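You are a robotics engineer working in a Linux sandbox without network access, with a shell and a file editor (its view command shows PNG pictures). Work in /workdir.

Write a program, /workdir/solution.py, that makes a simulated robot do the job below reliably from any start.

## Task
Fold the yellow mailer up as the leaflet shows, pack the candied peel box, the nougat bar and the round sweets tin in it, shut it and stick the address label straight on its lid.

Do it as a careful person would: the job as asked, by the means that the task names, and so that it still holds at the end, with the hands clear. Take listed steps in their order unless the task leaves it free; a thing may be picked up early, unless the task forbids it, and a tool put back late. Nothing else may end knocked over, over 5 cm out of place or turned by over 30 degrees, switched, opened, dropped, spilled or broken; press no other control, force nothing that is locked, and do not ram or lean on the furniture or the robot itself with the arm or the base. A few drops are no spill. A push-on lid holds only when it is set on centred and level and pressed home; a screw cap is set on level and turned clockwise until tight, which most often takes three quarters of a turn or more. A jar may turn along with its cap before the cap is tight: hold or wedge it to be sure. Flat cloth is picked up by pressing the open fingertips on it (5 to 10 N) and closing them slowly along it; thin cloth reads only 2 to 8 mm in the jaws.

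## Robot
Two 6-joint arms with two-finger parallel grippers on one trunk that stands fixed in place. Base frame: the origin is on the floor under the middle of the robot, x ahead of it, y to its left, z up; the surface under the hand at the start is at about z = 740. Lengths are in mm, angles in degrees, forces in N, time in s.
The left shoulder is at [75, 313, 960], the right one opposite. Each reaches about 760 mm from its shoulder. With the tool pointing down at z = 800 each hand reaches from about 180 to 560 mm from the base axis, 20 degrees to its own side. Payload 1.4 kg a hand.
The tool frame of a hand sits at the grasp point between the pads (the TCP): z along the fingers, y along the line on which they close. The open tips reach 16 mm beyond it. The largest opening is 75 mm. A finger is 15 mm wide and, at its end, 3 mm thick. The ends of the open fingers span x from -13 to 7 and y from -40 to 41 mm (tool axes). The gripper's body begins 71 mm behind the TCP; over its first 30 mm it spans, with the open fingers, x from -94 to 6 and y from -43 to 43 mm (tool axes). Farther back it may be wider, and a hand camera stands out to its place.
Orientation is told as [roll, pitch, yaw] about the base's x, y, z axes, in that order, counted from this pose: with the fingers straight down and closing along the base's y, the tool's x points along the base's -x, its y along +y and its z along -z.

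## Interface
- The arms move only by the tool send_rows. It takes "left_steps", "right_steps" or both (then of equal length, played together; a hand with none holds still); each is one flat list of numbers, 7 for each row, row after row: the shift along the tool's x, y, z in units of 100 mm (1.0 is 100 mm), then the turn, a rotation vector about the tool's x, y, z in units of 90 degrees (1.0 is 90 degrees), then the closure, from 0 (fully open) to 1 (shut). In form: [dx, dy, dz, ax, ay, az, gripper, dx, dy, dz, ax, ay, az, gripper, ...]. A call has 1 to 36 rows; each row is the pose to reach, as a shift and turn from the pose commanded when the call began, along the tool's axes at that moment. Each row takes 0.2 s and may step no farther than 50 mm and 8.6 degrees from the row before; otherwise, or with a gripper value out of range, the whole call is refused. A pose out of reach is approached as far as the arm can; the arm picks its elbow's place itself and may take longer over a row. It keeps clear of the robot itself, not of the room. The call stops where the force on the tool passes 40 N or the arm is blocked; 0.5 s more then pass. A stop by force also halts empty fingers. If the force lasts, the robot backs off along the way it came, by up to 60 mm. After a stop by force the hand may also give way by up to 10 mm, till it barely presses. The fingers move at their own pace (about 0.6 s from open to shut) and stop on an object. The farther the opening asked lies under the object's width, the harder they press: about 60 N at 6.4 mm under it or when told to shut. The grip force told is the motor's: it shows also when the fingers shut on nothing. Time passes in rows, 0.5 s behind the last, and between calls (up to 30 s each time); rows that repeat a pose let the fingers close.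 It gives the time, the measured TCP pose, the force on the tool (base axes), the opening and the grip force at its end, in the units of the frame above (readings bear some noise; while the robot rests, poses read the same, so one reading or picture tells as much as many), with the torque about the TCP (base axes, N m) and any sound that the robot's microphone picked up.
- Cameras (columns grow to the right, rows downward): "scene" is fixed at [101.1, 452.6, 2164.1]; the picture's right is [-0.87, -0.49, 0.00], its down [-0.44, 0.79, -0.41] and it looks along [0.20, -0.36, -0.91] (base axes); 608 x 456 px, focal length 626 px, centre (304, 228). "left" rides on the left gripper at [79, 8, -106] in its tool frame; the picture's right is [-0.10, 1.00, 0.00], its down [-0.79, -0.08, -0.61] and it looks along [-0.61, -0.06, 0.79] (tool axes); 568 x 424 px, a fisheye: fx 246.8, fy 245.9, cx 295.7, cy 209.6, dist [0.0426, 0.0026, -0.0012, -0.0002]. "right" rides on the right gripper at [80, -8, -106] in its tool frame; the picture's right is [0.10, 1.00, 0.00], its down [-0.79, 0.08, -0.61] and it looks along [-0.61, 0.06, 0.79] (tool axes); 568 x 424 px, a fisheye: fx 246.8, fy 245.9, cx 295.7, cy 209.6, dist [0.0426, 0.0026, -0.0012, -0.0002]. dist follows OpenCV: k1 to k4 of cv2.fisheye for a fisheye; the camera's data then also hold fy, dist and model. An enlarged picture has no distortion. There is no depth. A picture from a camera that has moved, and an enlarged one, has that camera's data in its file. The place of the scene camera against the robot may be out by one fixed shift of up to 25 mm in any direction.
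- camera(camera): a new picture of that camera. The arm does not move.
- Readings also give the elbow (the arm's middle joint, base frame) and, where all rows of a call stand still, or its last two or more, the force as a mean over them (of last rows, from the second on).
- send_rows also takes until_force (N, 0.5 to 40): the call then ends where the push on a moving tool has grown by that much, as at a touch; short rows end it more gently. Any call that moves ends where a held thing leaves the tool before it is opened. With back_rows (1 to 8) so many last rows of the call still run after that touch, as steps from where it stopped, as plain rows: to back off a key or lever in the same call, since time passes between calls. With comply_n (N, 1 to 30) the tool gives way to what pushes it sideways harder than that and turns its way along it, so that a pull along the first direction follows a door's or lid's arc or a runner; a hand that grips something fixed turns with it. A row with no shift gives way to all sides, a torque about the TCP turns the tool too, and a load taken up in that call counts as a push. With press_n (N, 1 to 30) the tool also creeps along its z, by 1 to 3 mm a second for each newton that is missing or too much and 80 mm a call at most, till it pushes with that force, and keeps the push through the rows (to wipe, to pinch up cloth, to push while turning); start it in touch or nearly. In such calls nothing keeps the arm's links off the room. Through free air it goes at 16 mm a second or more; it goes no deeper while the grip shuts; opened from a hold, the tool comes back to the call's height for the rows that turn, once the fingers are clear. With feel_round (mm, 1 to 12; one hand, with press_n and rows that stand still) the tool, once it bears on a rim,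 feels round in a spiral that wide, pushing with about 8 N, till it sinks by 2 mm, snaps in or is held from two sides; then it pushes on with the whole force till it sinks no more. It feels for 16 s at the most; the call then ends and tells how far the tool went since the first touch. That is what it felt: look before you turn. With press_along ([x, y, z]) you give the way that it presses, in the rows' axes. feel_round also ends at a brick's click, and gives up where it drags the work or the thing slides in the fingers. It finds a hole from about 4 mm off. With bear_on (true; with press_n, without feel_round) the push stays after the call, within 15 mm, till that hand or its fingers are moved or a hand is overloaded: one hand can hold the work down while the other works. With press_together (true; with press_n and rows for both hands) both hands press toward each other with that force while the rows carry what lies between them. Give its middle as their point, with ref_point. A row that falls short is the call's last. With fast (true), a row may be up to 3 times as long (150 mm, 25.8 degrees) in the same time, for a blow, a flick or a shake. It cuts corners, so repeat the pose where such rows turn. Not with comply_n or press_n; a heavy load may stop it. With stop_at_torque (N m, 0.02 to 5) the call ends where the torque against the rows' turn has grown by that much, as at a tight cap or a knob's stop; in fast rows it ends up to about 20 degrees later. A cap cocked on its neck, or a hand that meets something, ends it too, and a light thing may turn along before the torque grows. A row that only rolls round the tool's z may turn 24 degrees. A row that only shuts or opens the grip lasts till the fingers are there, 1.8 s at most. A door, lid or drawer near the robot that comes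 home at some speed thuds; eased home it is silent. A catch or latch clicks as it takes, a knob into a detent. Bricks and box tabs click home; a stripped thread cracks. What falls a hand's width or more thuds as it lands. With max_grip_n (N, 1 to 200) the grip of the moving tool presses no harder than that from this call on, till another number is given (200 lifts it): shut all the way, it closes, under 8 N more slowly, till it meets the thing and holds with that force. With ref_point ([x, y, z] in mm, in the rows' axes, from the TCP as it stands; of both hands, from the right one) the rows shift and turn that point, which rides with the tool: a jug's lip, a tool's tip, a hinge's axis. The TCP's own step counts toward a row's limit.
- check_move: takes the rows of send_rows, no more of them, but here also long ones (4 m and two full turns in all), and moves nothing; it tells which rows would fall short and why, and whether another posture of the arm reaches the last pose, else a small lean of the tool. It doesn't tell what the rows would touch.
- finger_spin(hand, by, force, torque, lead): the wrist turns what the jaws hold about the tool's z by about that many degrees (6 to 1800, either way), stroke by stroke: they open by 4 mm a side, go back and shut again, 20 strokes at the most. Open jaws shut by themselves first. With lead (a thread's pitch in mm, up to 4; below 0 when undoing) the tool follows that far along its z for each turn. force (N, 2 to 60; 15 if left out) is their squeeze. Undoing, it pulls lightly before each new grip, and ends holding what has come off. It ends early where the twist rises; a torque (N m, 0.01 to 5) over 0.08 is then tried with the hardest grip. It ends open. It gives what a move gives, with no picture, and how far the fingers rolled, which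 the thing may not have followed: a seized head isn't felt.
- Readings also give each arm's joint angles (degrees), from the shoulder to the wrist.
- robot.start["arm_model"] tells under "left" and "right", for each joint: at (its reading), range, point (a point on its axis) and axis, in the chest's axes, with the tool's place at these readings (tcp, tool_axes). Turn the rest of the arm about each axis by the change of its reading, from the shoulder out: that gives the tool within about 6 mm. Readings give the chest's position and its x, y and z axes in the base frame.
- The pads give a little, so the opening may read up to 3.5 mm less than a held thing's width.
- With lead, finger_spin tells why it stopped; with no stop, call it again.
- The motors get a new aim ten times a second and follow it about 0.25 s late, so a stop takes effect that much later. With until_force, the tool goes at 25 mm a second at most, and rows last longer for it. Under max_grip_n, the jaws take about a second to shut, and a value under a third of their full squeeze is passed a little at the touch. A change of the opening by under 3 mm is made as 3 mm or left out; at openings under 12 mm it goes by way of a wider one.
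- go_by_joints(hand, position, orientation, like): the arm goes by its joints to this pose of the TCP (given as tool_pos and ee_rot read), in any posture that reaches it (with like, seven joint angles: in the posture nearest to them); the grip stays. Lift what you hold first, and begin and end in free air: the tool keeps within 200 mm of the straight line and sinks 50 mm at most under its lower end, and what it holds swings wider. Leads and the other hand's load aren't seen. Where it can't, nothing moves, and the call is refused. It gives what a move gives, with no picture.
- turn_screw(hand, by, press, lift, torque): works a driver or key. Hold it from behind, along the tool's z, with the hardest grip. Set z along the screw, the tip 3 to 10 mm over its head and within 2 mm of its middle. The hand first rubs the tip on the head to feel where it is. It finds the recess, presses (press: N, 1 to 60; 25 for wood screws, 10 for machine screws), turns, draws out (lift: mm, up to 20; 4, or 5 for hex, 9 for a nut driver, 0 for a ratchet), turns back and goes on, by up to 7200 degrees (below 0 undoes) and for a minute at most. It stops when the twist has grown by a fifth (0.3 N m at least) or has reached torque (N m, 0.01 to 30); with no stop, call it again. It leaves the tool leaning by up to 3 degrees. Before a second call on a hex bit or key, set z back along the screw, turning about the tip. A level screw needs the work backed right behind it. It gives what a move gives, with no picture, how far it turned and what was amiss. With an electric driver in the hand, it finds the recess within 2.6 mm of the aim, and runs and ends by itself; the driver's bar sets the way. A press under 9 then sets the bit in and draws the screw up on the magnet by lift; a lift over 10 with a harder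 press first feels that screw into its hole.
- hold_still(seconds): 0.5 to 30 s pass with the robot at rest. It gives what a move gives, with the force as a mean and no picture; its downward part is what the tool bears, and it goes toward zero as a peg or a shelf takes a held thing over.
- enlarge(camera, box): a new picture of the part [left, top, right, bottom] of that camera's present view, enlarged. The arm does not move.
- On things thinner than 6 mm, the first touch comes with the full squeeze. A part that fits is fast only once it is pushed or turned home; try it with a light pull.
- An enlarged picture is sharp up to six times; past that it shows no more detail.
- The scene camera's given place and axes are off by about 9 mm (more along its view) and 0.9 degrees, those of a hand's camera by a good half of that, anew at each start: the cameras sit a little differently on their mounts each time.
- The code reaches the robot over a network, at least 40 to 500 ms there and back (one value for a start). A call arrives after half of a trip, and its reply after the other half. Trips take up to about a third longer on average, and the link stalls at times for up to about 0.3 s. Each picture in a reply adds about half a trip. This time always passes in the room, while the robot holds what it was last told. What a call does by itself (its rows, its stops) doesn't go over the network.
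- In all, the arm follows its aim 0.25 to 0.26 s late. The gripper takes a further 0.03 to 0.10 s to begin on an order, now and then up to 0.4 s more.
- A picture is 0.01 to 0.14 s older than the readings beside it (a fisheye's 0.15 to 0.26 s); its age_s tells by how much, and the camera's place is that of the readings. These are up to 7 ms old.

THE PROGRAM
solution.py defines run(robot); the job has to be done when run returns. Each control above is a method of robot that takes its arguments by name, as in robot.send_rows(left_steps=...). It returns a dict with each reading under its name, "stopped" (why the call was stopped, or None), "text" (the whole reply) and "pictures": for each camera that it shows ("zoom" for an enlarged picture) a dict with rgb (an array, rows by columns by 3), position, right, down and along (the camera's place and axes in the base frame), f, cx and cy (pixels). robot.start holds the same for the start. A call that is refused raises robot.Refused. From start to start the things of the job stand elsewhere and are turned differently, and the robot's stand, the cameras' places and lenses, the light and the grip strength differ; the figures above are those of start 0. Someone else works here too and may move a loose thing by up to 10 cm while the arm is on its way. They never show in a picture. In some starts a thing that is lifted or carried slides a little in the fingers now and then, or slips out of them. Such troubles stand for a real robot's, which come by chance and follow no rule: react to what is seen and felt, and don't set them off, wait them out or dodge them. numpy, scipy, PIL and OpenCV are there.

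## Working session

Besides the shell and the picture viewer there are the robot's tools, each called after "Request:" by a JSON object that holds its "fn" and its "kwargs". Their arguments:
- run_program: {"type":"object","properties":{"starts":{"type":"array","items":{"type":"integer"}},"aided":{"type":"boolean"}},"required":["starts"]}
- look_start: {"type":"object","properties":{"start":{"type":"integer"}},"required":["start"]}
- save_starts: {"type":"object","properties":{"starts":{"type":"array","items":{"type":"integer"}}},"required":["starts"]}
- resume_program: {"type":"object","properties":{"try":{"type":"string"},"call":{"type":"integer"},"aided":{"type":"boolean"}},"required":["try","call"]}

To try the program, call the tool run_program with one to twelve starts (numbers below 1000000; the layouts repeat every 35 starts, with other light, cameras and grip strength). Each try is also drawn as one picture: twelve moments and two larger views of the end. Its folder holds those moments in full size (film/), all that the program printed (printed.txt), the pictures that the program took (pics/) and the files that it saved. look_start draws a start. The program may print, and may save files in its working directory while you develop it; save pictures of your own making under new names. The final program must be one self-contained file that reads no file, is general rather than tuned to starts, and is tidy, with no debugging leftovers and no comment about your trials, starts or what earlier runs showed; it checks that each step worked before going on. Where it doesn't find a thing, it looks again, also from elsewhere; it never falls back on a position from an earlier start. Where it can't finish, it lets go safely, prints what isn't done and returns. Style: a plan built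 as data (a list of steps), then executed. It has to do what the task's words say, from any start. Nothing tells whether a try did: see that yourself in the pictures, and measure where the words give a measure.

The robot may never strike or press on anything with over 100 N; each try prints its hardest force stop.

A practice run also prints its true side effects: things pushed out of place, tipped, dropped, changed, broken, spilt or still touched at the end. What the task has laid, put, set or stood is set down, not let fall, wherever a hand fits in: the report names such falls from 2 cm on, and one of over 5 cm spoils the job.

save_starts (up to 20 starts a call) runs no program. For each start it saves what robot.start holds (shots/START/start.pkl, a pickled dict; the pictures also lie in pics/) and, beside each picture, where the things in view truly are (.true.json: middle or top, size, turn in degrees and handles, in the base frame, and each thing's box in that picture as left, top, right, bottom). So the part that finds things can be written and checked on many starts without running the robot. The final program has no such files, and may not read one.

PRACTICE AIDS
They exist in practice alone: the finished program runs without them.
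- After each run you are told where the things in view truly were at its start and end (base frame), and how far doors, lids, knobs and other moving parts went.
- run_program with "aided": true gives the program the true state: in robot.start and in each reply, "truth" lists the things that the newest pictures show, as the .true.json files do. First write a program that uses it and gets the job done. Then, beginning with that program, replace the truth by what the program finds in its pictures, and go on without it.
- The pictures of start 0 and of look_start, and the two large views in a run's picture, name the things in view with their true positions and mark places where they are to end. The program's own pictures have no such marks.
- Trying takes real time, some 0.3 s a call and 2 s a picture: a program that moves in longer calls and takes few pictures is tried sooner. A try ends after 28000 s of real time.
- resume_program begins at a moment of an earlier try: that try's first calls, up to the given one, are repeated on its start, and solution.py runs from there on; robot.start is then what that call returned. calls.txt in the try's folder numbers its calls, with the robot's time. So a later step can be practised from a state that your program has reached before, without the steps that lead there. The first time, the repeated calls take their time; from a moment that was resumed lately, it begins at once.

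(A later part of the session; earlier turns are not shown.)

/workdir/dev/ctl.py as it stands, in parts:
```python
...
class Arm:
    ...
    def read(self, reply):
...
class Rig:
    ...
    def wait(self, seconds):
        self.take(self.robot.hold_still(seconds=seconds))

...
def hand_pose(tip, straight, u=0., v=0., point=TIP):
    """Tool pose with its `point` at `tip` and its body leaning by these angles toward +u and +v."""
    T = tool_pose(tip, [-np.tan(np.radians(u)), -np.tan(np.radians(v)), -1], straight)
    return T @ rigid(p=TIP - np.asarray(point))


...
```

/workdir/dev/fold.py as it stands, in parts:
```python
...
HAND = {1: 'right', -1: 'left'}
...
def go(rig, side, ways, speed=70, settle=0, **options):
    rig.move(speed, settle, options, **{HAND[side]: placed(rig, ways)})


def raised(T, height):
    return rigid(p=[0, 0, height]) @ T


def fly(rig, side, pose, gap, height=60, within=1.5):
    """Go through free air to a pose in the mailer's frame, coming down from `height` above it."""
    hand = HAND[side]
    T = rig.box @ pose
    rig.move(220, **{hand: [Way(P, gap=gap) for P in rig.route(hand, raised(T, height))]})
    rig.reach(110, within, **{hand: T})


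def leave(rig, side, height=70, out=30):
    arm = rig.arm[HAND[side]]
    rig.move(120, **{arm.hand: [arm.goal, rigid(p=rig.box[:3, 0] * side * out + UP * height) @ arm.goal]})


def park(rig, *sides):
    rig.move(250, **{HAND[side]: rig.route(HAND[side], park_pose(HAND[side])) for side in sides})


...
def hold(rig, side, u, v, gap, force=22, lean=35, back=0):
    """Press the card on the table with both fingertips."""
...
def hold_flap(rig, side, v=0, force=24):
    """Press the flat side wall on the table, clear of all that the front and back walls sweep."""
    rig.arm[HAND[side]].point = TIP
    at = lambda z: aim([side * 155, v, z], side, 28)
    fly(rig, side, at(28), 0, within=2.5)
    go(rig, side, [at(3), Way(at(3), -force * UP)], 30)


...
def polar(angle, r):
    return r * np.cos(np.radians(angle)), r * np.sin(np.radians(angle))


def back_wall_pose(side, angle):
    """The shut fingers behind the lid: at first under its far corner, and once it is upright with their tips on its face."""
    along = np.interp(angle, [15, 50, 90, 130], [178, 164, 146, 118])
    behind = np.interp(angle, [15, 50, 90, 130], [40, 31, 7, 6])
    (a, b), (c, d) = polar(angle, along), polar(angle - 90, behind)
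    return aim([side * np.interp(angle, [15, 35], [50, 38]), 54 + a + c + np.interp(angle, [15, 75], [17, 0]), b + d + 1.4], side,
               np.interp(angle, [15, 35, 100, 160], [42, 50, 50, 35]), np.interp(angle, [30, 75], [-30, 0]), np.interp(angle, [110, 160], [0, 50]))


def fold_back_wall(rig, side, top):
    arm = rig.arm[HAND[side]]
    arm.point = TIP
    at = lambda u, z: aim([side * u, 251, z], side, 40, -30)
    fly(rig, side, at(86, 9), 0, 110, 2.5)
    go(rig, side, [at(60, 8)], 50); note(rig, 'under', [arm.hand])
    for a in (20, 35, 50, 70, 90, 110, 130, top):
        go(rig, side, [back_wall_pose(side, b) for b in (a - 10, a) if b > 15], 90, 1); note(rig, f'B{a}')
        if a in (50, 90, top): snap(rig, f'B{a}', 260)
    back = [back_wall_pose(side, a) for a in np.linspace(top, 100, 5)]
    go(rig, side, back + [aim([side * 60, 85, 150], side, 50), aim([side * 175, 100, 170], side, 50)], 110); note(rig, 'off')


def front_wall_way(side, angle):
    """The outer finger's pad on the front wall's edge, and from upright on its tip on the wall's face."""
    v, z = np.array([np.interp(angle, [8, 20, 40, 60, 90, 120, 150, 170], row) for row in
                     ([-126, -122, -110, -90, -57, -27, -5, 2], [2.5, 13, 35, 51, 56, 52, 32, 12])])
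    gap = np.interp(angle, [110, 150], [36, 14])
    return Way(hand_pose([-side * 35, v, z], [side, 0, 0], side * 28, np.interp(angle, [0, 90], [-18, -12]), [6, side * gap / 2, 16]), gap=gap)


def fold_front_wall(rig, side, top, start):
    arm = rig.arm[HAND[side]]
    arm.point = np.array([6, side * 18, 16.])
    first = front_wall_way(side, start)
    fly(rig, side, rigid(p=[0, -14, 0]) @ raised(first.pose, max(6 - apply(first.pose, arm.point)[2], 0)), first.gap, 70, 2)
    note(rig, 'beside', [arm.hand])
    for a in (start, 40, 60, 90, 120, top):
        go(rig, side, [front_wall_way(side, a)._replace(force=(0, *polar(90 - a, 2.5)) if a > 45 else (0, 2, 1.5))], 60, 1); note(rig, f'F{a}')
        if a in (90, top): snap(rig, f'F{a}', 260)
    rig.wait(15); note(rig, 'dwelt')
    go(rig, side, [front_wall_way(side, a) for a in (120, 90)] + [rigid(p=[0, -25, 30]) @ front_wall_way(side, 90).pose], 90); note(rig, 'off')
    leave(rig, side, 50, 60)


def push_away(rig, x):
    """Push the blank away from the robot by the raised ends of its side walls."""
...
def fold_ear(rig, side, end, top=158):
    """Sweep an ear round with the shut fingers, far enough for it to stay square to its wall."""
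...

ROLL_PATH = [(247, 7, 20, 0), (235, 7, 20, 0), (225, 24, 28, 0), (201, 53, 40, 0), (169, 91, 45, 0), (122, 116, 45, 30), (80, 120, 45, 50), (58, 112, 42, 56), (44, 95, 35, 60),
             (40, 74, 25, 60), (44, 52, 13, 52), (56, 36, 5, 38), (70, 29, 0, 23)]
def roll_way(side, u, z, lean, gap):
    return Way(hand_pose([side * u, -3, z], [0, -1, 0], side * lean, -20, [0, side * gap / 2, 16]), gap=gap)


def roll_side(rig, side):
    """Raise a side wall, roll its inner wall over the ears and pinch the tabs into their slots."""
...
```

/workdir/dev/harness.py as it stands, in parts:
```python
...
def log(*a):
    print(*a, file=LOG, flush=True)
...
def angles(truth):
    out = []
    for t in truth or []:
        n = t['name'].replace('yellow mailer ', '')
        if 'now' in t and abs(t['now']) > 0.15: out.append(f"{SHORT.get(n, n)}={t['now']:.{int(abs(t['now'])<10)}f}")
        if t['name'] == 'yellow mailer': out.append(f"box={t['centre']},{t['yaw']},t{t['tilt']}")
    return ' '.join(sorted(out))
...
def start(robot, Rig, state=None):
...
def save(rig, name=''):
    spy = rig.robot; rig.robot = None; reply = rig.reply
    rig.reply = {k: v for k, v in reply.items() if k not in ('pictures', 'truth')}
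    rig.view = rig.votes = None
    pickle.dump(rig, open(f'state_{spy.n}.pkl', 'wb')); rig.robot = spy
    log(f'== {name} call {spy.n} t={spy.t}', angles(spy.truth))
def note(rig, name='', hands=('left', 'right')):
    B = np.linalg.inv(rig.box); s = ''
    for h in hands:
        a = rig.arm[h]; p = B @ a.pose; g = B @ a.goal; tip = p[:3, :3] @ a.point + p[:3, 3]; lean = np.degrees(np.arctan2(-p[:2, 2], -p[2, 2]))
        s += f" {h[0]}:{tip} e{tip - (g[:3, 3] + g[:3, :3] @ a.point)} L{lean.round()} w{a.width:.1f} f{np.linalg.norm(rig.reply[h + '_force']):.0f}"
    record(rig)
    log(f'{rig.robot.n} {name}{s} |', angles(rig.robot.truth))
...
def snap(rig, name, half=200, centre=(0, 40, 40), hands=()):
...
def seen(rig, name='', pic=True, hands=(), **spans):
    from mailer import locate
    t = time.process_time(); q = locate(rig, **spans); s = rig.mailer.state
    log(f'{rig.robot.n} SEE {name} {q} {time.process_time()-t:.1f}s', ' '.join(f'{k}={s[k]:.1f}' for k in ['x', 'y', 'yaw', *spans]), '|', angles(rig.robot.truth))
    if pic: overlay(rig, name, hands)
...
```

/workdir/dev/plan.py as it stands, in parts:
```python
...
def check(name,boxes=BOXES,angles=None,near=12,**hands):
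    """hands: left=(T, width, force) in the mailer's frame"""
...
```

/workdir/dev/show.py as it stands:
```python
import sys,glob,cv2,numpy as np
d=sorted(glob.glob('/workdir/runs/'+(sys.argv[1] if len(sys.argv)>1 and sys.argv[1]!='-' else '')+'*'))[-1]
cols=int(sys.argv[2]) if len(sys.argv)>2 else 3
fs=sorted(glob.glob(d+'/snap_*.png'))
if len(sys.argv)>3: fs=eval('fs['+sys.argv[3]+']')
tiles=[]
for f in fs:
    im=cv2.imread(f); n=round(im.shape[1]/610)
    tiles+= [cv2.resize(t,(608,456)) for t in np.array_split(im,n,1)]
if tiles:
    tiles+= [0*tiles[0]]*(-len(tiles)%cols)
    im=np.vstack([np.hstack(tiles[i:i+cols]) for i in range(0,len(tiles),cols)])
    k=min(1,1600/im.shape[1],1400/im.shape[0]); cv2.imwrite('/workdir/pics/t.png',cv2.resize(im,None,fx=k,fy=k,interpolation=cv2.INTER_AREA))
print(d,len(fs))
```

View /workdir/pics/t.png

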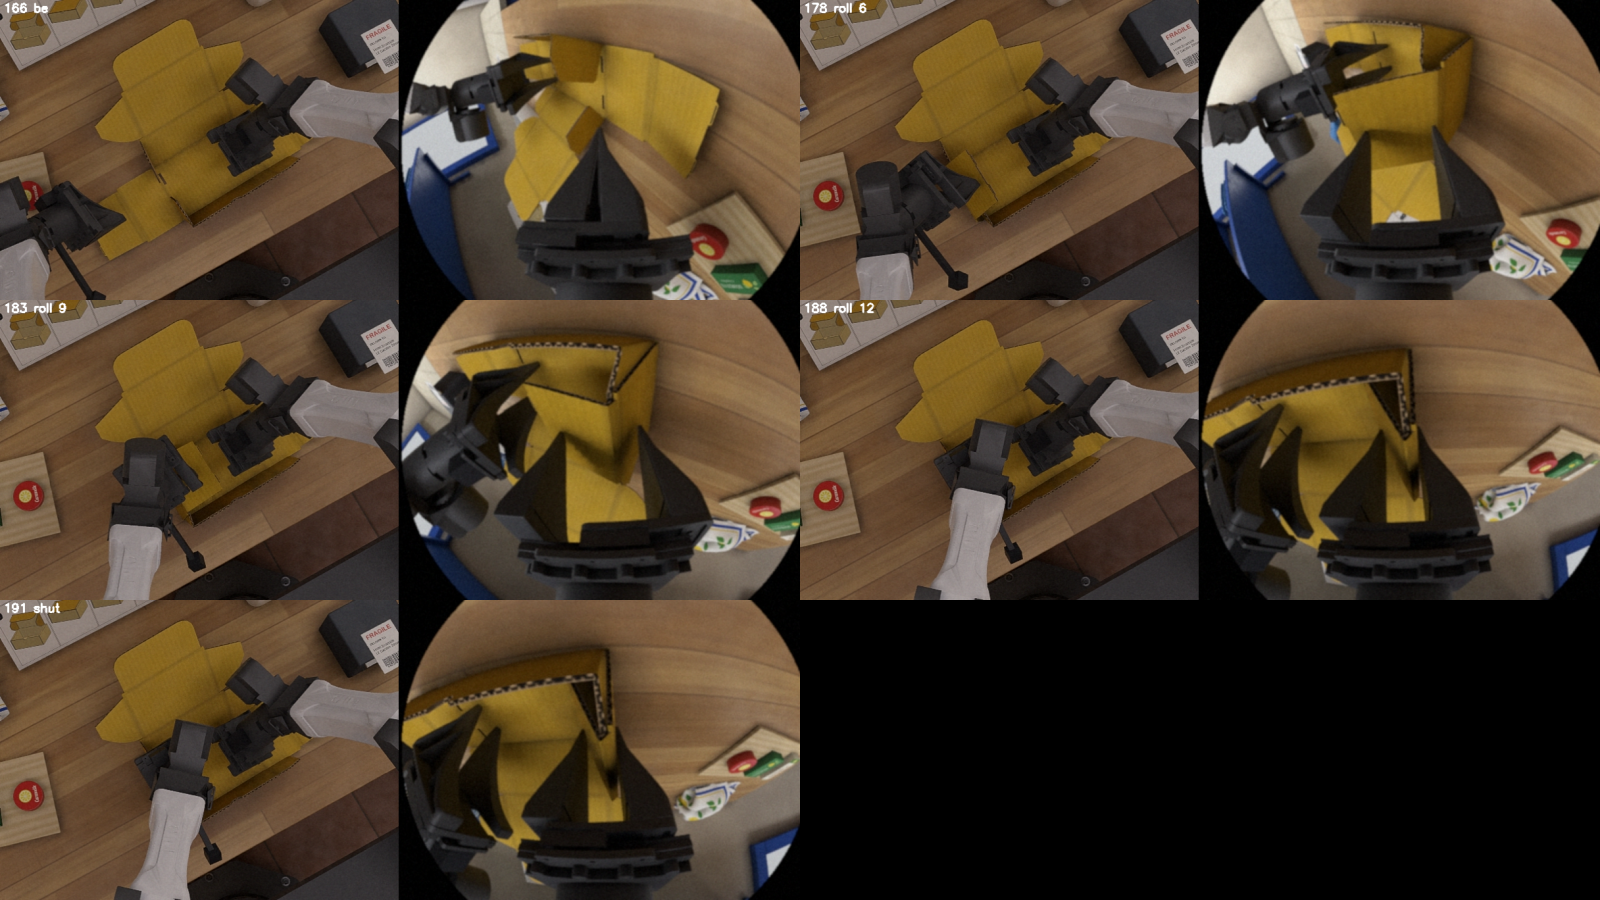

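```bash
cd /workdir
ls runs/030*/ | head -30; grep -E "under|B[0-9]+ |off|held" runs/030*/log.txt | sed -E 's/ (rT|rbe|rfe|rI|rW|lI|lT|lfe|lbe)=[-0-9.]+//g' | cut -c1-230
cat > /tmp/c.py <<'E'
import sys; sys.path.insert(0,'/workdir/dev')
from plan import *
from fold import *
for k,p in enumerate(ROLL_PATH[5:]+[(84.9,27,0,0)]):
    w=roll_way(-1,*p)
    check(f'{p}',[(400,-57),(400,60),(400,130)],dict(B=88,F=88,lfe=90,lbe=90),near=14,left=(w.pose,w.gap),right=(hand_pose([50,0,1],[1,0,0],35,0,[6,0,16]),36,(0,0,-22)))
E
python3 /tmp/c.py
```

```text
calls.txt
data.pkl
film
film.png
log.txt
pics
printed.txt
snap_0045.png
snap_0087.png
snap_0100.png
snap_0103.png
snap_0107.png
snap_0111.png
solution.py
state_111.pkl
state_45.pkl
state_87.pkl
   !62 send_rows stopped in row 1 (right hand): the held thing left the tool; the commanded pose is now the measured one []
90 held l:[-492.4 -128.4  216.4] e[ 3.6 -3.9 -3.6] L[-0. -0.] w74.9 f1 r:[151.6  -1.1   6. ] e[-3.4 -1.1  3. ] L[29.  1.] w0.0 f26 | B=17 F=13 box=[379.0, -57.0, 741.0],-87.0,t0 lid=-0.8
96 under l:[-60.6 250.    9.6] e[-0.6 -1.   1.6] L[-37. -23.] w0.0 f7 | B=16 box=[379.0, -57.0, 742.0],-87.0,t0 lW=0.3 lid=-0.8 tuck flap=0.3
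97 B20 l:[-55.6 244.3   6.5] e[ -8.6  -3.9 -18.7] L[-38. -24.] w0.0 f6 r:[151.4  -1.2   5.9] e[-3.6 -1.2  2.9] L[29.  1.] w0.0 f28 | B=17 box=[379.0, -57.0, 743.0],-87.0,t1 lW=-0.3 lid=-0.8 rO=0.9 tuck flap=0.3
98 B35 l:[-45.3 230.2  57.7] e[ -7.3   5.6 -12.6] L[-45. -29.] w0.0 f6 r:[151.3  -1.2   5.9] e[-3.7 -1.2  2.9] L[29.  1.] w0.0 f27 | B=29 box=[379.0, -57.0, 747.0],-87.0,t4 lW=-1.0 lid=1.7 rO=3.7 tuck flap=0.3
99 B50 l:[-41.8 196.7  98. ] e[-3.8  6.5 -9.1] L[-48. -20.] w0.0 f3 r:[151.3  -1.2   5.9] e[-3.7 -1.2  2.9] L[29.  1.] w0.0 f28 | B=42 box=[379.0, -57.0, 748.0],-87.0,t4 lW=-0.6 lid=4.6 rO=4.0 tuck flap=0.3
100 B50 l:[-41.8 196.7  98. ] e[-3.8  6.5 -9.1] L[-48. -20.] w0.0 f3 r:[151.3  -1.2   5.9] e[-3.7 -1.2  2.9] L[29.  1.] w0.0 f28 | B=42 box=[379.0, -57.0, 748.0],-87.0,t4 lW=-0.6 lid=4.7 rO=3.9 tuck flap=0.3
101 B70 l:[-42.4 134.5 133.4] e[-4.4  8.2 -7.1] L[-49.  -7.] w0.0 f6 r:[151.3  -1.2   5.9] e[-3.7 -1.2  2.9] L[29.  1.] w0.0 f28 | B=62 box=[379.0, -57.0, 745.0],-87.0,t2 lW=-0.6 lid=8.3 rO=2.2 tuck flap=0.3
102 B90 l:[-42.1  66.1 141.6] e[-4.1  5.1 -5.8] L[-50.  -1.] w0.0 f5 r:[151.1  -1.2   5.9] e[-3.9 -1.2  2.9] L[29.  1.] w0.0 f29 | B=84 box=[379.0, -57.0, 742.0],-87.0,t0 lW=0.4 lid=7.6 rO=0.3 tuck flap=0.3
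103 B90 l:[-42.1  66.1 141.6] e[-4.1  5.1 -5.8] L[-50.  -1.] w0.0 f5 r:[151.1  -1.2   5.9] e[-3.9 -1.2  2.9] L[29.  1.] w0.0 f29 | B=84 box=[379.0, -57.0, 742.0],-87.0,t0 lW=0.4 lid=7.4 rO=0.3 tuck flap=0.3
104 B110 l:[-36.9  18.3 125.2] e[ 1.1  3.3 -2.5] L[-48.  -1.] w0.0 f5 r:[151.1  -1.2   5.9] e[-3.9 -1.2  2.9] L[29.  1.] w0.0 f29 | B=107 box=[379.0, -57.0, 741.0],-87.0,t0 lW=0.4 lid=5.8 tuck flap=0.3
105 B130 l:[-38.1 -16.6  95.2] e[-0.1  0.6 -0.5] L[-43.  -0.] w0.0 f4 r:[151.1  -1.2   5.9] e[-3.9 -1.2  2.9] L[29.  1.] w0.0 f28 | B=128 box=[379.0, -57.0, 741.0],-87.0,t0 lW=0.4 lid=5.3 tuck flap=0.3
106 B158 l:[-28.7 -37.8  68.7] e[ 9.3 15.3 17.5] L[-40.  -3.] w0.0 f6 r:[151.1  -1.2   5.9] e[-3.9 -1.2  2.9] L[29.  1.] w0.0 f28 | B=140 F=13 box=[379.0, -57.0, 741.0],-87.0,t0 lW=0.4 lid=14 tuck flap=0.3
107 B158 l:[-28.7 -37.8  68.7] e[ 9.3 15.3 17.5] L[-40.  -3.] w0.0 f6 r:[151.1  -1.2   5.9] e[-3.9 -1.2  2.9] L[29.  1.] w0.0 f28 | B=140 F=13 box=[379.0, -57.0, 741.0],-87.0,t0 lW=0.4 lid=14 tuck flap=0.3
108 off l:[-175.1  103.2  168.1] e[-0.1  3.2 -1.9] L[-50.  -1.] w0.0 f4 r:[151.1  -1.2   5.9] e[-3.9 -1.2  2.9] L[29.  1.] w0.0 f28 | B=73 F=13 box=[379.0, -57.0, 741.0],-87.0,t0 lW=0.5
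(122, 116, 45, 30): arms=127@0 cmd=168@0 deckl=103@0 deckr=190@2 ml=36@0 mr=44@0 q3l=-123@0 q3r=-115@0 | l low=92,107 | r low=1,26 F:10(-60) B:10(-60) lid:10(-60) rfe:10(-60) rbe:10(-60) rW:10(-64)
(80, 120, 45, 50): arms=85@1 cmd=131@0 deckl=103@0 deckr=190@2 ml=36@1 mr=44@0 q3l=-123@1 q3r=-115@0 | l low=82,98 | r low=1,26 F:10(-60) B:10(-60) lid:10(-60) rfe:10(-60) rbe:10(-60) rW:10(-64)
(58, 112, 42, 56): arms=63@1 cmd=108@0 deckl=101@0 deckr=190@2 ml=35@1 mr=44@0 q3l=-124@1 q3r=-115@0 | l low=72,91 lW:7(-41) | r low=1,26 F:10(-60) B:10(-60) lid:10(-60) rfe:10(-60) rbe:10(-60) rW:10(-64)
(44, 95, 35, 60): arms=52@0 cmd=88@0 deckl=97@0 deckr=190@2 ml=34@1 mr=44@0 q3l=-125@1 q3r=-115@0 | l low=58,79 lid:0(-47) tuck:1(-47) lfe:6(16) lbe:9(16) lW:-1(-60) | r low=1,26 F:10(-60) B:10(-60) lid:10(-60) rfe:10(-60) rbe:10(-60) rW:10(-64)
(40, 74, 25, 60): arms=51@1 cmd=76@0 deckl=94@0 deckr=190@2 ml=33@2 mr=44@0 q3l=-126@2 q3r=-115@0 | l low=46,71 lid:-1(-47) tuck:-1(-60) lfe:7(16) lbe:9(16) lW:-1(-60) | r low=1,26 F:10(-60) B:10(-60) lid:10(-60) rfe:10(-60) rbe:10(-60) rW:10(-64)
(44, 52, 13, 52): arms=41@1 cmd=76@0 deckl=91@0 deckr=190@2 ml=32@2 mr=44@0 q3l=-127@2 q3r=-115@0 | l low=38,64 lid:-1(-50) tuck:5(-81) lfe:8(16) lbe:9(16) lW:-1(-50) | r low=1,26 F:10(-60) B:10(-60) lid:10(-60) rfe:10(-60) rbe:10(-60) rW:10(-64)
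(56, 36, 5, 38): arms=42@1 cmd=83@0 deckl=91@0 deckr=190@2 ml=33@2 mr=44@0 q3l=-126@2 q3r=-115@0 | l low=30,57 lid:-1(-64) tuck:12(-88) lfe:7(16) lbe:8(13) lW:-1(-50) | r low=1,26 F:10(-60) B:10(-60) lid:10(-60) rfe:10(-60) rbe:10(-60) rW:10(-64)
(70, 29, 0, 23): arms=45@0 cmd=84@0 deckl=91@0 deckr=190@2 ml=34@2 mr=44@0 q3l=-125@2 q3r=-115@0 | l low=27,52 lid:-1(-50) lfe:7(16) lbe:7(10) lW:-1(-50) | r low=1,26 F:10(-60) B:10(-60) lid:10(-60) rfe:10(-60) rbe:10(-60) rW:10(-64)
(84.9, 27, 0, 0): arms=49@0 cmd=87@0 deckl=91@0 deckr=190@2 ml=33@2 mr=44@0 q3l=-126@2 q3r=-115@0 | l low=25,45 lid:-1(-50) lfe:-1(16) lbe:-1(10) lW:-1(-50) | r low=1,26 F:10(-60) B:10(-60) lid:10(-60) rfe:10(-60) rbe:10(-60) rW:10(-64)
```

```bash
cd /workdir; python3 - <<'E'
s=open('dev/fold.py').read()
old=s[s.index("def back_wall_pose"):s.index("def front_wall_way")]
new='''def back_wall_pose(side, angle):
    """The shut fingers behind the lid: at first under its far corner, and once it is upright with their tips on its face."""
    along = np.interp(angle, [15, 50, 90, 130, 145], [178, 164, 146, 118, 102])
    behind = np.interp(angle, [15, 50, 90, 130], [40, 31, 7, 6])
    (a, b), (c, d) = polar(angle, along), polar(angle - 90, behind)
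    return aim([side * np.interp(angle, [15, 35], [50, 38]), 54 + a + c + np.interp(angle, [15, 75], [17, 0]), b + d + 1.4], side,
               np.interp(angle, [15, 35, 100, 160], [42, 50, 50, 35]), np.interp(angle, [30, 75], [-30, 0]), np.interp(angle, [110, 160], [0, 50]))


def dwell(rig, seconds):
    for _ in range(int(np.ceil(seconds / 30))):
        rig.wait(seconds / np.ceil(seconds / 30))


def fold_back_wall(rig, side, top=147, seconds=50):
    arm = rig.arm[HAND[side]]
    arm.point = TIP
    at = lambda u, z: aim([side * u, 251, z], side, 40, -30)
    way = lambda a: Way(back_wall_pose(side, a), (0, *polar(a + 90, 1.5)))
    fly(rig, side, at(86, 9), 0, 110, 2.5)
    go(rig, side, [at(60, 8)], 50); note(rig, 'under', [arm.hand])
    go(rig, side, [way(a) for a in (20, 28, 35, 50, 60, 70, 80, 90, 100, 110, 120, 130, 138, top)], 80, 2); note(rig, 'top')
    dwell(rig, seconds); note(rig, 'dwelt')
    back = [back_wall_pose(side, a) for a in (138, 125, 110, 95)]
    go(rig, side, back + [aim([side * 60, 85, 150], side, 50), aim([side * 175, 100, 170], side, 50)], 110); note(rig, 'off')


'''
s=s.replace(old,new)
s=s.replace("rig.wait(15); note(rig, 'dwelt')","dwell(rig, 40); note(rig, 'dwelt')")
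s=s.replace("""    for a in (start, 40, 60, 90, 120, top):
        go(rig, side, [front_wall_way(side, a)._replace(force=(0, *polar(90 - a, 2.5)) if a > 45 else (0, 2, 1.5))], 60, 1); note(rig, f'F{a}')
        if a in (90, top): snap(rig, f'F{a}', 260)
""","""    go(rig, side, [front_wall_way(side, a)._replace(force=(0, *polar(90 - a, 2.5)) if a > 45 else (0, 2, 1.5)) for a in (start, 40, 60, 90, 120, top)], 50, 2); note(rig, 'top')
""")
s=s.replace("ROLL_PATH = ",'''def upright_pose(side, end, v, u=None):
    if end > 0:
        return aim([side * (u or 66), v, 100], side, 50, np.interp(v, [62, 130], [4, -16]))
    return hand_pose([side * (u or 58), -v, 55], [side, 0, 0], side * 28, -20)


def set_upright(rig, side, end):
    """Push a wall upright again, after its ear has drawn it outward."""
    arm = rig.arm[HAND[side]]
    arm.point = TIP
    far, home = (138, 57) if end > 0 else (100, 55)
    at = lambda v, u=None: upright_pose(side, end, v, u)
    fly(rig, side, at(far, 165) if end > 0 else at(far), 0, 50, 6)
    go(rig, side, [at(far), at(far - 20), Way(at(home + 20), (0, -end, 0)), Way(at(home), (0, -end, 0))], 70, 4); note(rig, 'upright', [arm.hand])
    go(rig, side, [at(home + 32)] + [at(home + 40, 175) if end > 0 else raised(at(home + 40, 110), 50)], 110); note(rig, 'off', [arm.hand])


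ROLL_PATH = ''')
s=s.replace("hand_pose([side * u, -3, z], [0, -1, 0], side * lean, -20, [0, side * gap / 2, 16])","hand_pose([side * u, -4, z], [0, -1, 0], side * lean, np.interp(u, [120, 220], [-30, -20]), [0, side * gap / 2, 16])")
open('dev/fold.py','w').write(s)
E
cat > /tmp/c.py <<'E'
import sys; sys.path.insert(0,'/workdir/dev')
from plan import *
from fold import *
H=(hand_pose([50,0,1],[1,0,0],35,0,[6,0,16]),36,(0,0,-22))
BX=[(400,-57),(400,60),(400,130)]
def chk(n,T,g,ang,near=10):
    check(n,BX,None,left=(T,g),right=H); check('      ',BX[:1],ang,near=near,left=(T,g))
for k,p in enumerate(ROLL_PATH[6::2]+[(84.9,27,0,0)]):
    w=roll_way(-1,*p); chk(f'{p}',w.pose,w.gap,dict(B=88,F=88,lfe=90,lbe=90))
for v,u,B in ((138,165,60),(138,66,60),(118,66,62),(77,66,80),(57,66,92),(89,66,85),(97,175,85)):
    chk(f'B {v} {u} {B}',upright_pose(-1,1,v,u),0,dict(B=B,F=75,lfe=90,lbe=90),20)
for v,F in ((100,70),(55,92)):
    chk(f'F {v}',upright_pose(-1,-1,v),0,dict(B=60,F=F,lfe=90,lbe=90),20)
E
python3 /tmp/c.py | sed -E 's/^ +: .*\| l/      /; s/\|.*//' | paste - -
```

```text
(80, 120, 45, 50): arms=84@0 cmd=130@0 deckl=86@0 deckr=190@2 ml=26@1 mr=44@0 q3l=-133@1 q3r=-115@0 	       low=81,97
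(44, 95, 35, 60): arms=51@1 cmd=87@0 deckl=81@0 deckr=190@2 ml=23@1 mr=44@0 q3l=-136@1 q3r=-115@0 	       low=57,77 lfe:5(16)
(44, 52, 13, 52): arms=39@0 cmd=76@0 deckl=75@0 deckr=190@2 ml=21@2 mr=44@0 q3l=-138@2 q3r=-115@0 	       low=37,61 lfe:8(16) lbe:10(16)
(70, 29, 0, 23): arms=45@1 cmd=81@0 deckl=74@0 deckr=190@2 ml=22@2 mr=44@0 q3l=-137@2 q3r=-115@0 	       low=26,49 lfe:7(16) lbe:7(1)
(84.9, 27, 0, 0): arms=49@2 cmd=83@0 deckl=74@0 deckr=190@2 ml=22@2 mr=44@0 q3l=-137@2 q3r=-115@0 	       low=24,42 lfe:-2(-32) lbe:-1(1)
B 138 165 60: arms=192@0 cmd=242@0 deckl=246@0 deckr=190@2 ml=22@2 mr=44@0 q3l=-77@0 q3r=-115@0 	       low=98,104
B 138 66 60: arms=114@1 cmd=169@0 deckl=246@0 deckr=190@2 ml=39@2 mr=44@0 q3l=-77@1 q3r=-115@0 	       low=98,104 lid:3(-11) lW:-1(-17)
B 118 66 62: arms=100@0 cmd=155@0 deckl=232@0 deckr=190@2 ml=39@2 mr=44@0 q3l=-79@1 q3r=-115@0 	       low=98,104 lid:-1(4) lW:-1(-26)
B 77 66 80: arms=78@0 cmd=131@0 deckl=214@0 deckr=190@2 ml=27@2 mr=44@0 q3l=-77@1 q3r=-115@0 	       low=98,104 lid:-1(16) lW:-1(-14)
B 57 66 92: arms=73@0 cmd=123@0 deckl=203@0 deckr=190@2 ml=23@2 mr=44@0 q3l=-78@1 q3r=-115@0 	       low=98,104 lid:-1(16) lW:-0(4)
B 89 66 85: arms=83@0 cmd=137@0 deckl=220@0 deckr=190@2 ml=31@2 mr=44@0 q3l=-78@1 q3r=-115@0 	       low=98,104 lid:16(-8) lW:10(-75)
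B 97 175 85: arms=187@0 cmd=233@0 deckl=223@0 deckr=190@2 ml=9@2 mr=44@0 q3l=-78@0 q3r=-115@0 	       low=98,104
F 100: arms=70@1 cmd=82@0 deckl=55@0 deckr=190@2 ml=-0@2 mr=44@0 q3l=-159@2 q3r=-115@0 	       low=52,68 F:19(1)
F 55: arms=40@1 cmd=76@0 deckl=99@0 deckr=190@2 ml=9@2 mr=44@0 q3l=-150@2 q3r=-115@0 	       low=52,68 F:-1(16) lfe:10(-11)
```

```bash
cd /workdir; python3 - <<'E'
s=open('dev/fold.py').read()
s=s.replace("far, home = (138, 57) if end > 0 else (100, 55)","""wall = np.radians(rig.mailer.state['B' if end > 0 else 'F'])
    far, home = (88 + 100 / np.tan(wall), 57) if end > 0 else (78 + 55 / np.tan(wall), 55)""")
s=s.replace("[at(far), at(far - 20), Way(at(home + 20), (0, -end, 0)), Way(at(home), (0, -end, 0))]","[at(far), Way(at(far - 20), (0, -end, 0)), Way(at(home), (0, -end, 0))]")
open('dev/fold.py','w').write(s)
s=open('dev/harness.py').read()
s=s.replace("if 'now' in t and abs(t['now']) > 0.15:","if 'now' in t and abs(t['now']) > 1.6:")
s=s.replace("""out.append(f"box={t['centre']},{t['yaw']},t{t['tilt']}")""","""out.append(f"box={t['centre'][0]:.0f},{t['centre'][1]:.0f},{t['yaw']:.0f},t{t['tilt']}")""")
s=s.replace("""tip = p[:3, :3] @ a.point + p[:3, 3]; lean""","""tip = (p[:3, :3] @ a.point + p[:3, 3]).round(); lean""")
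s=s.replace("""s += f" {h[0]}:{tip} e{tip - (g[:3, 3] + g[:3, :3] @ a.point)} L{lean.round()} w""","""V = lambda x: ','.join(f'{k:.0f}' for k in x)
        s += f" {h[0]}:({V(tip)}) e({V(tip - (g[:3, 3] + g[:3, :3] @ a.point))}) L({V(lean)}) w""")
open('dev/harness.py','w').write(s)
E
cat > solution.py <<'E'
import sys; sys.path.insert(0,'/workdir/dev')
from fold import *
from harness import *
def run(robot):
    rig=start(robot,Rig,('030',87))
    try:
        st=rig.mailer.state
        hold_flap(rig,1); st.update(base=0)
        fold_back_wall(rig,-1); leave(rig,1); park(rig,1,-1); st.update(B=82); seen(rig,'B',B=25,lid=10,pic=False); save(rig)
        push_away(rig,400); park(rig,1,-1); seen(rig,'away',B=10,lid=10,pic=False)
        hold_flap(rig,1)
        fold_front_wall(rig,-1,145,13); leave(rig,1); park(rig,1,-1); st.update(F=82); seen(rig,'F',F=25,B=10); save(rig)
        hold(rig,1,50,0,36)
        fold_ear(rig,-1,-1); fold_ear(rig,-1,1); leave(rig,-1,50,90); st.update(F=75,B=65,lfe=87,lbe=83); seen(rig,'ears',F=12,B=20,lfe=20,lbe=20); save(rig)
        set_upright(rig,-1,1); set_upright(rig,-1,-1); leave(rig,-1,30,130); st.update(F=84,B=84); seen(rig,'up',F=12,B=20,lfe=20,lbe=20); save(rig)
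        roll_side(rig,-1); save(rig)
    except Exception:
        log(traceback.format_exc())
E
```

```text
(no output)
```

Request:
{"fn": "resume_program", "kwargs": {"try": "030_start14", "call": 87, "aided": true}}

```text
start 14: the program ran to its end; ended at 496 s after 99 calls; force stops 0; side effects: parcel is still touched; parcel left side is still touched; parcel left inner is still touched; picture: runs/034_start14/film.png
truly, at the start (base frame, mm): yellow mailer middle [435.0, -54.0, 741.0], turned -87.0 degrees; candied peel box middle [536.0, 330.0, 757.0], turned -19.0 degrees; yellow mailer inside top [439.0, -54.0, 743.0], turned -87.0 degrees; nougat bar middle [556.0, 408.0, 757.0], turned -12.0 degrees; round sweets tin middle [516.0, 253.0, 757.0], turned -15.0 degrees; address label middle [438.0, -421.0, 815.0], turned -90.0 degrees; yellow mailer right front ear middle [352.0, -168.0, 741.0], turned to -0.0 degrees (shut 90.0, open 0.0); yellow mailer front wall middle [345.0, -59.0, 741.0], turned to 0.0 degrees (shut 90.0, open 0.0); yellow mailer right outer wall middle [442.0, -179.0, 741.0], turned to -0.0 degrees (shut 90.0, open 0.0); yellow mailer right wall top middle [444.0, -219.0, 741.0], turned to 0.0 degrees (shut 90.0, open 0.0); yellow mailer left front ear middle [340.0, 50.0, 741.0], turned to -0.0 degrees (shut 90.0, open 0.0); yellow mailer right inner wall middle [446.0, -258.0, 741.0], turned to 0.0 degrees (shut 90.0, open 0.0); yellow mailer right back ear middle [530.0, -158.0, 741.0], turned to 0.0 degrees (shut 90.0, open 0.0); yellow mailer back wall middle [525.0, -49.0, 741.0], turned to -0.0 degrees (shut 90.0, open 0.0); yellow mailer left outer wall middle [428.0, 70.0, 741.0], turned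 to -0.0 degrees (shut 90.0, open 0.0); yellow mailer left wall top middle [426.0, 110.0, 741.0], turned to 0.0 degrees (shut 90.0, open 0.0)
truly, at the end (base frame, mm): yellow mailer middle [406.0, -55.0, 741.0], turned -86.0 degrees; candied peel box middle [536.0, 330.0, 757.0], turned -19.0 degrees; yellow mailer inside top [410.0, -54.0, 743.0], turned -86.0 degrees; nougat bar middle [556.0, 408.0, 757.0], turned -12.0 degrees; round sweets tin middle [516.0, 253.0, 757.0], turned -15.0 degrees; address label middle [438.0, -421.0, 815.0], turned -90.0 degrees; yellow mailer left inner wall middle [401.0, 27.0, 782.0], turned to 121.9 degrees (shut 90.0, open 0.0); yellow mailer left outer wall middle [400.0, 33.0, 778.0], turned to 90.4 degrees (shut 90.0, open 0.0); yellow mailer left front ear middle [366.0, 28.0, 779.0], turned to 89.9 degrees (shut 90.0, open 0.0); yellow mailer left wall top middle [401.0, 30.0, 816.0], turned to 57.6 degrees (shut 90.0, open 0.0); yellow mailer left back ear middle [446.0, 33.0, 783.0], turned to 90.0 degrees (shut 90.0, open 0.0); yellow mailer right outer wall middle [415.0, -179.0, 742.0], turned to 0.0 degrees (shut 90.0, open 0.0); yellow mailer right front ear middle [355.0, -167.0, 776.0], turned to -1.2 degrees (shut 90.0, open 0.0); yellow mailer front wall middle [348.0, -59.0, 777.0], turned to 82.5 degrees (shut 90.0, open 0.0); yellow mailer right back ear middle [481.0, -159.0, 774.0], turned to -1.0 degrees (shut 90.0, open 0.0); yellow mailer back wall middle [474.0, -50.0, 775.0], turned to 67.7 degrees (shut 90.0, open 0.0)
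truly, parts that move: yellow mailer right front ear turns from 90 (shut) to 0 (open) degrees: -0 at the start, -5.4 to 1.3 on the way, -1.2 at the end; yellow mailer front wall turns from 90 (shut) to 0 (open) degrees: 0 at the start, 0 to 138.7 on the way, 82.5 at the end; yellow mailer right outer wall turns from 90 (shut) to 0 (open) degrees: -0 at the start, -3.1 to 1.4 on the way, 0 at the end; yellow mailer right wall top turns from 90 (shut) to 0 (open) degrees: 0 at the start, -6.6 to 0.9 on the way, 0.5 at the end; yellow mailer left front ear turns from 90 (shut) to 0 (open) degrees: -0 at the start, -5.4 to 165.7 on the way, 89.9 at the end; yellow mailer right inner wall turns from 90 (shut) to 0 (open) degrees: 0 at the start, 0 to 55.7 on the way, 19.5 at the end; yellow mailer right back ear turns from 90 (shut) to 0 (open) degrees: 0 at the start, -5.9 to 0.2 on the way, -1 at the end; yellow mailer back wall turns from 90 (shut) to 0 (open) degrees: -0 at the start, -2.1 to 138.7 on the way, 67.7 at the end
```

```bash
cd /workdir; cat $(ls -d runs/* | tail -1)/log.txt; python3 dev/show.py - 4
```

```text
95 under l:(-61,253,11) e(-1,2,3) L(-36,-23) w0.0 f7 | B=16 box=379,-57,-87,t0 rI=19
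96 top l:(-37,-22,68) e(1,6,6) L(-40,-1) w0.0 f5 r:(153,1,6) e(-2,1,3) L(29,-0) w0.0 f28 | B=138 box=378,-57,-87,t0 lbe=-3.3 lid=8.2 rI=19 rbe=-3.8
98 dwelt l:(-36,-22,67) e(2,6,5) L(-40,-1) w0.0 f4 r:(153,1,6) e(-2,1,3) L(29,-0) w0.0 f29 | B=139 box=378,-57,-87,t0 lbe=-5.9 lid=8.2 rI=19 rbe=-5.9
99 off l:(-175,105,169) e(0,5,-1) L(-49,-2) w0.0 f3 r:(153,1,6) e(-2,1,3) L(29,-0) w0.0 f28 | B=80 F=13 box=378,-57,-87,t0 rI=19
102 SEE B (204, 265) 0.1s x=371.4 y=-60.0 yaw=-87.7 B=80.3 lid=0.3 | box=378,-57,-87,t0 lI=16 rI=19
==  call 102 t=289.1 box=378,-57,-87,t0 lI=16 rI=19
110 SEE away (228, 287) 0.1s x=400.2 y=-58.4 yaw=-87.6 B=78.4 lid=0.0 | box=407,-55,-87,t0 lI=16 rI=20
116 beside l:(36,-139,7) e(1,-1,0) L(-28,-17) w35.9 f2 | B=78 F=13 box=407,-55,-87,t0 rI=20
117 top l:(40,-20,41) e(5,-2,8) L(-29,-12) w17.2 f9 r:(151,1,6) e(-4,1,3) L(29,0) w0.0 f28 | B=78 F=137 box=407,-55,-87,t0 lfe=-2.3 rI=20 rfe=-2.9
119 dwelt l:(40,-20,40) e(5,-2,7) L(-29,-12) w17.2 f7 r:(151,1,6) e(-4,1,3) L(29,0) w0.0 f27 | B=78 F=139 box=407,-55,-87,t0 lfe=-5.4 rI=20 rfe=-5.4
120 off l:(37,-82,84) e(2,-0,-2) L(-28,-12) w36.7 f3 r:(151,1,6) e(-4,1,3) L(29,0) w0.0 f28 | B=78 F=82 box=407,-55,-87,t0 rI=20
124 SEE F (262, 410) 0.1s x=398.2 y=-58.4 yaw=-87.7 F=87.0 B=77.8 | box=407,-55,-87,t0 lI=16 rI=20
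==  call 124 t=380.1 box=407,-55,-87,t0 lI=16 rI=20
132 ear 40 l:(-111,-39,26) e(3,-1,-1) L(-50,-12) w0.0 f5 | B=78 F=93 box=408,-55,-87,t0 lI=16 lfe=38
133 ear 80 l:(-95,-28,27) e(2,-2,-2) L(-49,-18) w0.0 f3 | B=78 F=92 box=408,-55,-87,t0 lI=16 lfe=74
134 ear 120 l:(-70,-26,31) e(5,1,2) L(-49,-21) w0.0 f3 | B=78 F=72 box=408,-55,-87,t0 lfe=126
135 ear 158 l:(-50,-41,25) e(5,-3,3) L(-49,-20) w0.0 f2 | B=78 F=70 box=408,-55,-87,t0 lfe=166
136 ear top l:(-50,-41,25) e(5,-3,3) L(-49,-20) w0.0 f2 | B=78 F=70 box=408,-55,-87,t0 lfe=166
137 ear off l:(-168,12,83) e(7,12,-2) L(-49,-10) w0.0 f2 | B=78 F=70 box=408,-55,-87,t0 lI=16
142 ear 40 l:(-115,37,24) e(-1,-6,-6) L(-50,-3) w0.0 f4 | B=79 F=70 box=408,-55,-87,t0 lI=16 lbe=49 lfe=94
143 ear 80 l:(-95,27,29) e(2,-4,-4) L(-48,-21) w0.0 f3 | B=79 F=70 box=408,-55,-87,t0 lbe=83 lfe=94
144 ear 120 l:(-73,31,29) e(2,-0,-4) L(-45,-34) w0.0 f3 | B=74 F=70 box=408,-55,-87,t0 lbe=118 lfe=94
145 ear 158 l:(-54,45,28) e(1,3,3) L(-42,-40) w0.0 f3 | B=62 F=70 box=408,-55,-87,t0 lbe=151 lfe=94
146 ear top l:(-54,46,28) e(1,4,3) L(-42,-40) w0.0 f4 | B=61 F=70 box=408,-55,-87,t0 lbe=150 lfe=94
147 ear off l:(-173,9,82) e(2,9,-3) L(-49,-9) w0.0 f3 | B=61 F=70 box=408,-55,-87,t0 lI=16 lbe=85
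149 SEE ears (207, 273) 0.2s x=400.4 y=-57.9 yaw=-87.8 F=72.8 B=59.8 lfe=72.6 lbe=78.7 | B=61 F=70 box=408,-55,-87,t0 lI=16 lbe=85 lfe=94 rI=20
==  call 149 t=429.9 B=61 F=70 box=408,-55,-87,t0 lI=16 lbe=85 lfe=94 rI=20
152 upright l:(-74,73,91) e(-8,16,-9) L(-49,0) w0.0 f5 | B=83 F=70 box=406,-55,-86,t0 lW=21 lbe=85 lid=-4.8
153 off l:(-178,100,91) e(-3,3,-9) L(-49,-8) w0.0 f3 | B=80 F=70 box=406,-55,-86,t0 lI=16 lW=7.5 lbe=85
156 upright l:(-56,-58,54) e(2,-3,-1) L(-28,-20) w0.0 f6 | B=80 F=92 box=406,-55,-86,t0 lbe=85 lfe=94
157 off l:(-104,-90,108) e(6,5,3) L(-29,-22) w0.0 f2 | B=80 F=83 box=406,-55,-86,t0 lfe=94 rI=20
159 SEE up (193, 311) 0.2s x=397.9 y=-56.5 yaw=-87.2 F=86.5 B=79.0 lfe=73.9 lbe=79.4 | B=80 F=83 box=406,-55,-86,t0 lfe=94 rI=20
==  call 159 t=454.4 B=80 F=83 box=406,-55,-86,t0 lfe=94 rI=20
165 (235, 7, 20, 0) l:(-237,-6,7) e(-2,-2,0) L(-20,-20) w0.0 f5 | B=80 F=83 box=406,-55,-86,t0 lI=16
166 (225, 24, 28, 0) l:(-230,-6,22) e(-5,-2,-2) L(-27,-20) w0.0 f2 | B=80 F=83 box=406,-55,-86,t0 lI=26 lT=2.5
167 (201, 53, 40, 0) l:(-203,-2,54) e(-2,2,1) L(-40,-22) w0.0 f2 | B=80 F=83 box=406,-55,-86,t0 lI=41 lO=6.1 lT=9.4 lfe=94
168 (169, 91, 45, 0) l:(-171,-1,91) e(-2,3,-0) L(-45,-26) w0.0 f2 | B=80 F=83 box=406,-55,-86,t0 lI=39 lO=30 lT=9.8 lW=45
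169 (122, 116, 45, 30) l:(-132,-1,109) e(1,3,4) L(-46,-31) w29.6 f3 | B=75 F=83 box=406,-55,-86,t0 lI=36 lO=59 lT=8.6 lW=61 lfe=94
170 (80, 120, 45, 50) l:(-98,-4,107) e(-0,-0,5) L(-46,-31) w50.3 f5 | B=72 F=83 box=406,-55,-86,t0 lI=32 lO=80 lT=6.7 lW=105 lfe=94
172 roll 6 l:(-98,-4,107) e(-0,-0,5) L(-46,-31) w50.3 f5 r:(48,-2,4) e(-4,-2,3) L(36,-0) w35.9 f27 | B=72 F=83 box=406,-55,-86,t0 lI=32 lO=80 lT=6.7 lW=105 lfe=94
173 (58, 112, 42, 56) l:(-76,-4,98) e(3,0,5) L(-44,-31) w56.2 f3 | F=83 box=406,-55,-86,t0 lI=36 lO=90 lT=8.2 lW=72 lbe=90 lfe=94
174 (44, 95, 35, 60) l:(-65,-2,84) e(4,2,6) L(-37,-31) w60.5 f5 | B=68 F=82 box=406,-55,-86,t0 lI=52 lO=92 lT=14 lbe=95 lfe=108
175 (40, 74, 25, 60) l:(-65,-2,65) e(2,2,4) L(-26,-30) w60.5 f3 | B=68 F=82 box=406,-55,-86,t0 lI=82 lO=92 lT=14 lbe=94 lfe=104
177 roll 9 l:(-65,-2,65) e(2,2,4) L(-26,-30) w60.5 f3 r:(48,-2,4) e(-4,-2,3) L(36,-0) w35.9 f27 | B=68 F=82 box=406,-55,-86,t0 lI=85 lO=91 lT=14 lbe=93 lfe=100
178 (44, 52, 13, 52) l:(-70,-1,48) e(-1,3,2) L(-13,-31) w52.6 f3 | B=68 F=82 box=406,-55,-86,t0 lI=116 lO=90 lT=11 lbe=89 lfe=94
179 (56, 36, 5, 38) l:(-72,-0,38) e(3,4,4) L(-6,-31) w38.2 f4 | B=68 F=82 box=406,-55,-86,t0 lI=133 lO=90 lT=10 lbe=90 lfe=90
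   !180 send_rows stopped in row 3 (left hand): the held thing left the tool; the commanded pose is now the measured one []
181 (70, 29, 0, 23) l:(-80,-0,36) e(-0,0,0) L(-1,-31) w21.4 f1 | B=68 F=82 box=406,-55,-86,t0 lI=124 lO=90 lT=39 lbe=90 lfe=90
183 roll 12 l:(-80,-0,36) e(-0,0,0) L(-1,-31) w21.4 f1 r:(49,-2,2) e(-3,-2,1) L(36,0) w35.9 f27 | B=68 F=82 box=406,-55,-86,t0 lI=124 lO=90 lT=39 lbe=90 lfe=90
186 shut l:(-86,-1,34) e(-1,3,7) L(0,-31) w8.2 f5 r:(49,-2,2) e(-3,-2,1) L(36,0) w35.9 f27 | B=68 F=82 box=406,-55,-86,t0 lI=122 lO=90 lT=58 lbe=90 lfe=90
==  call 186 t=494.6 B=68 F=82 box=406,-55,-86,t0 lI=122 lO=90 lT=58 lbe=90 lfe=90
/workdir/runs/034_start14 7
```

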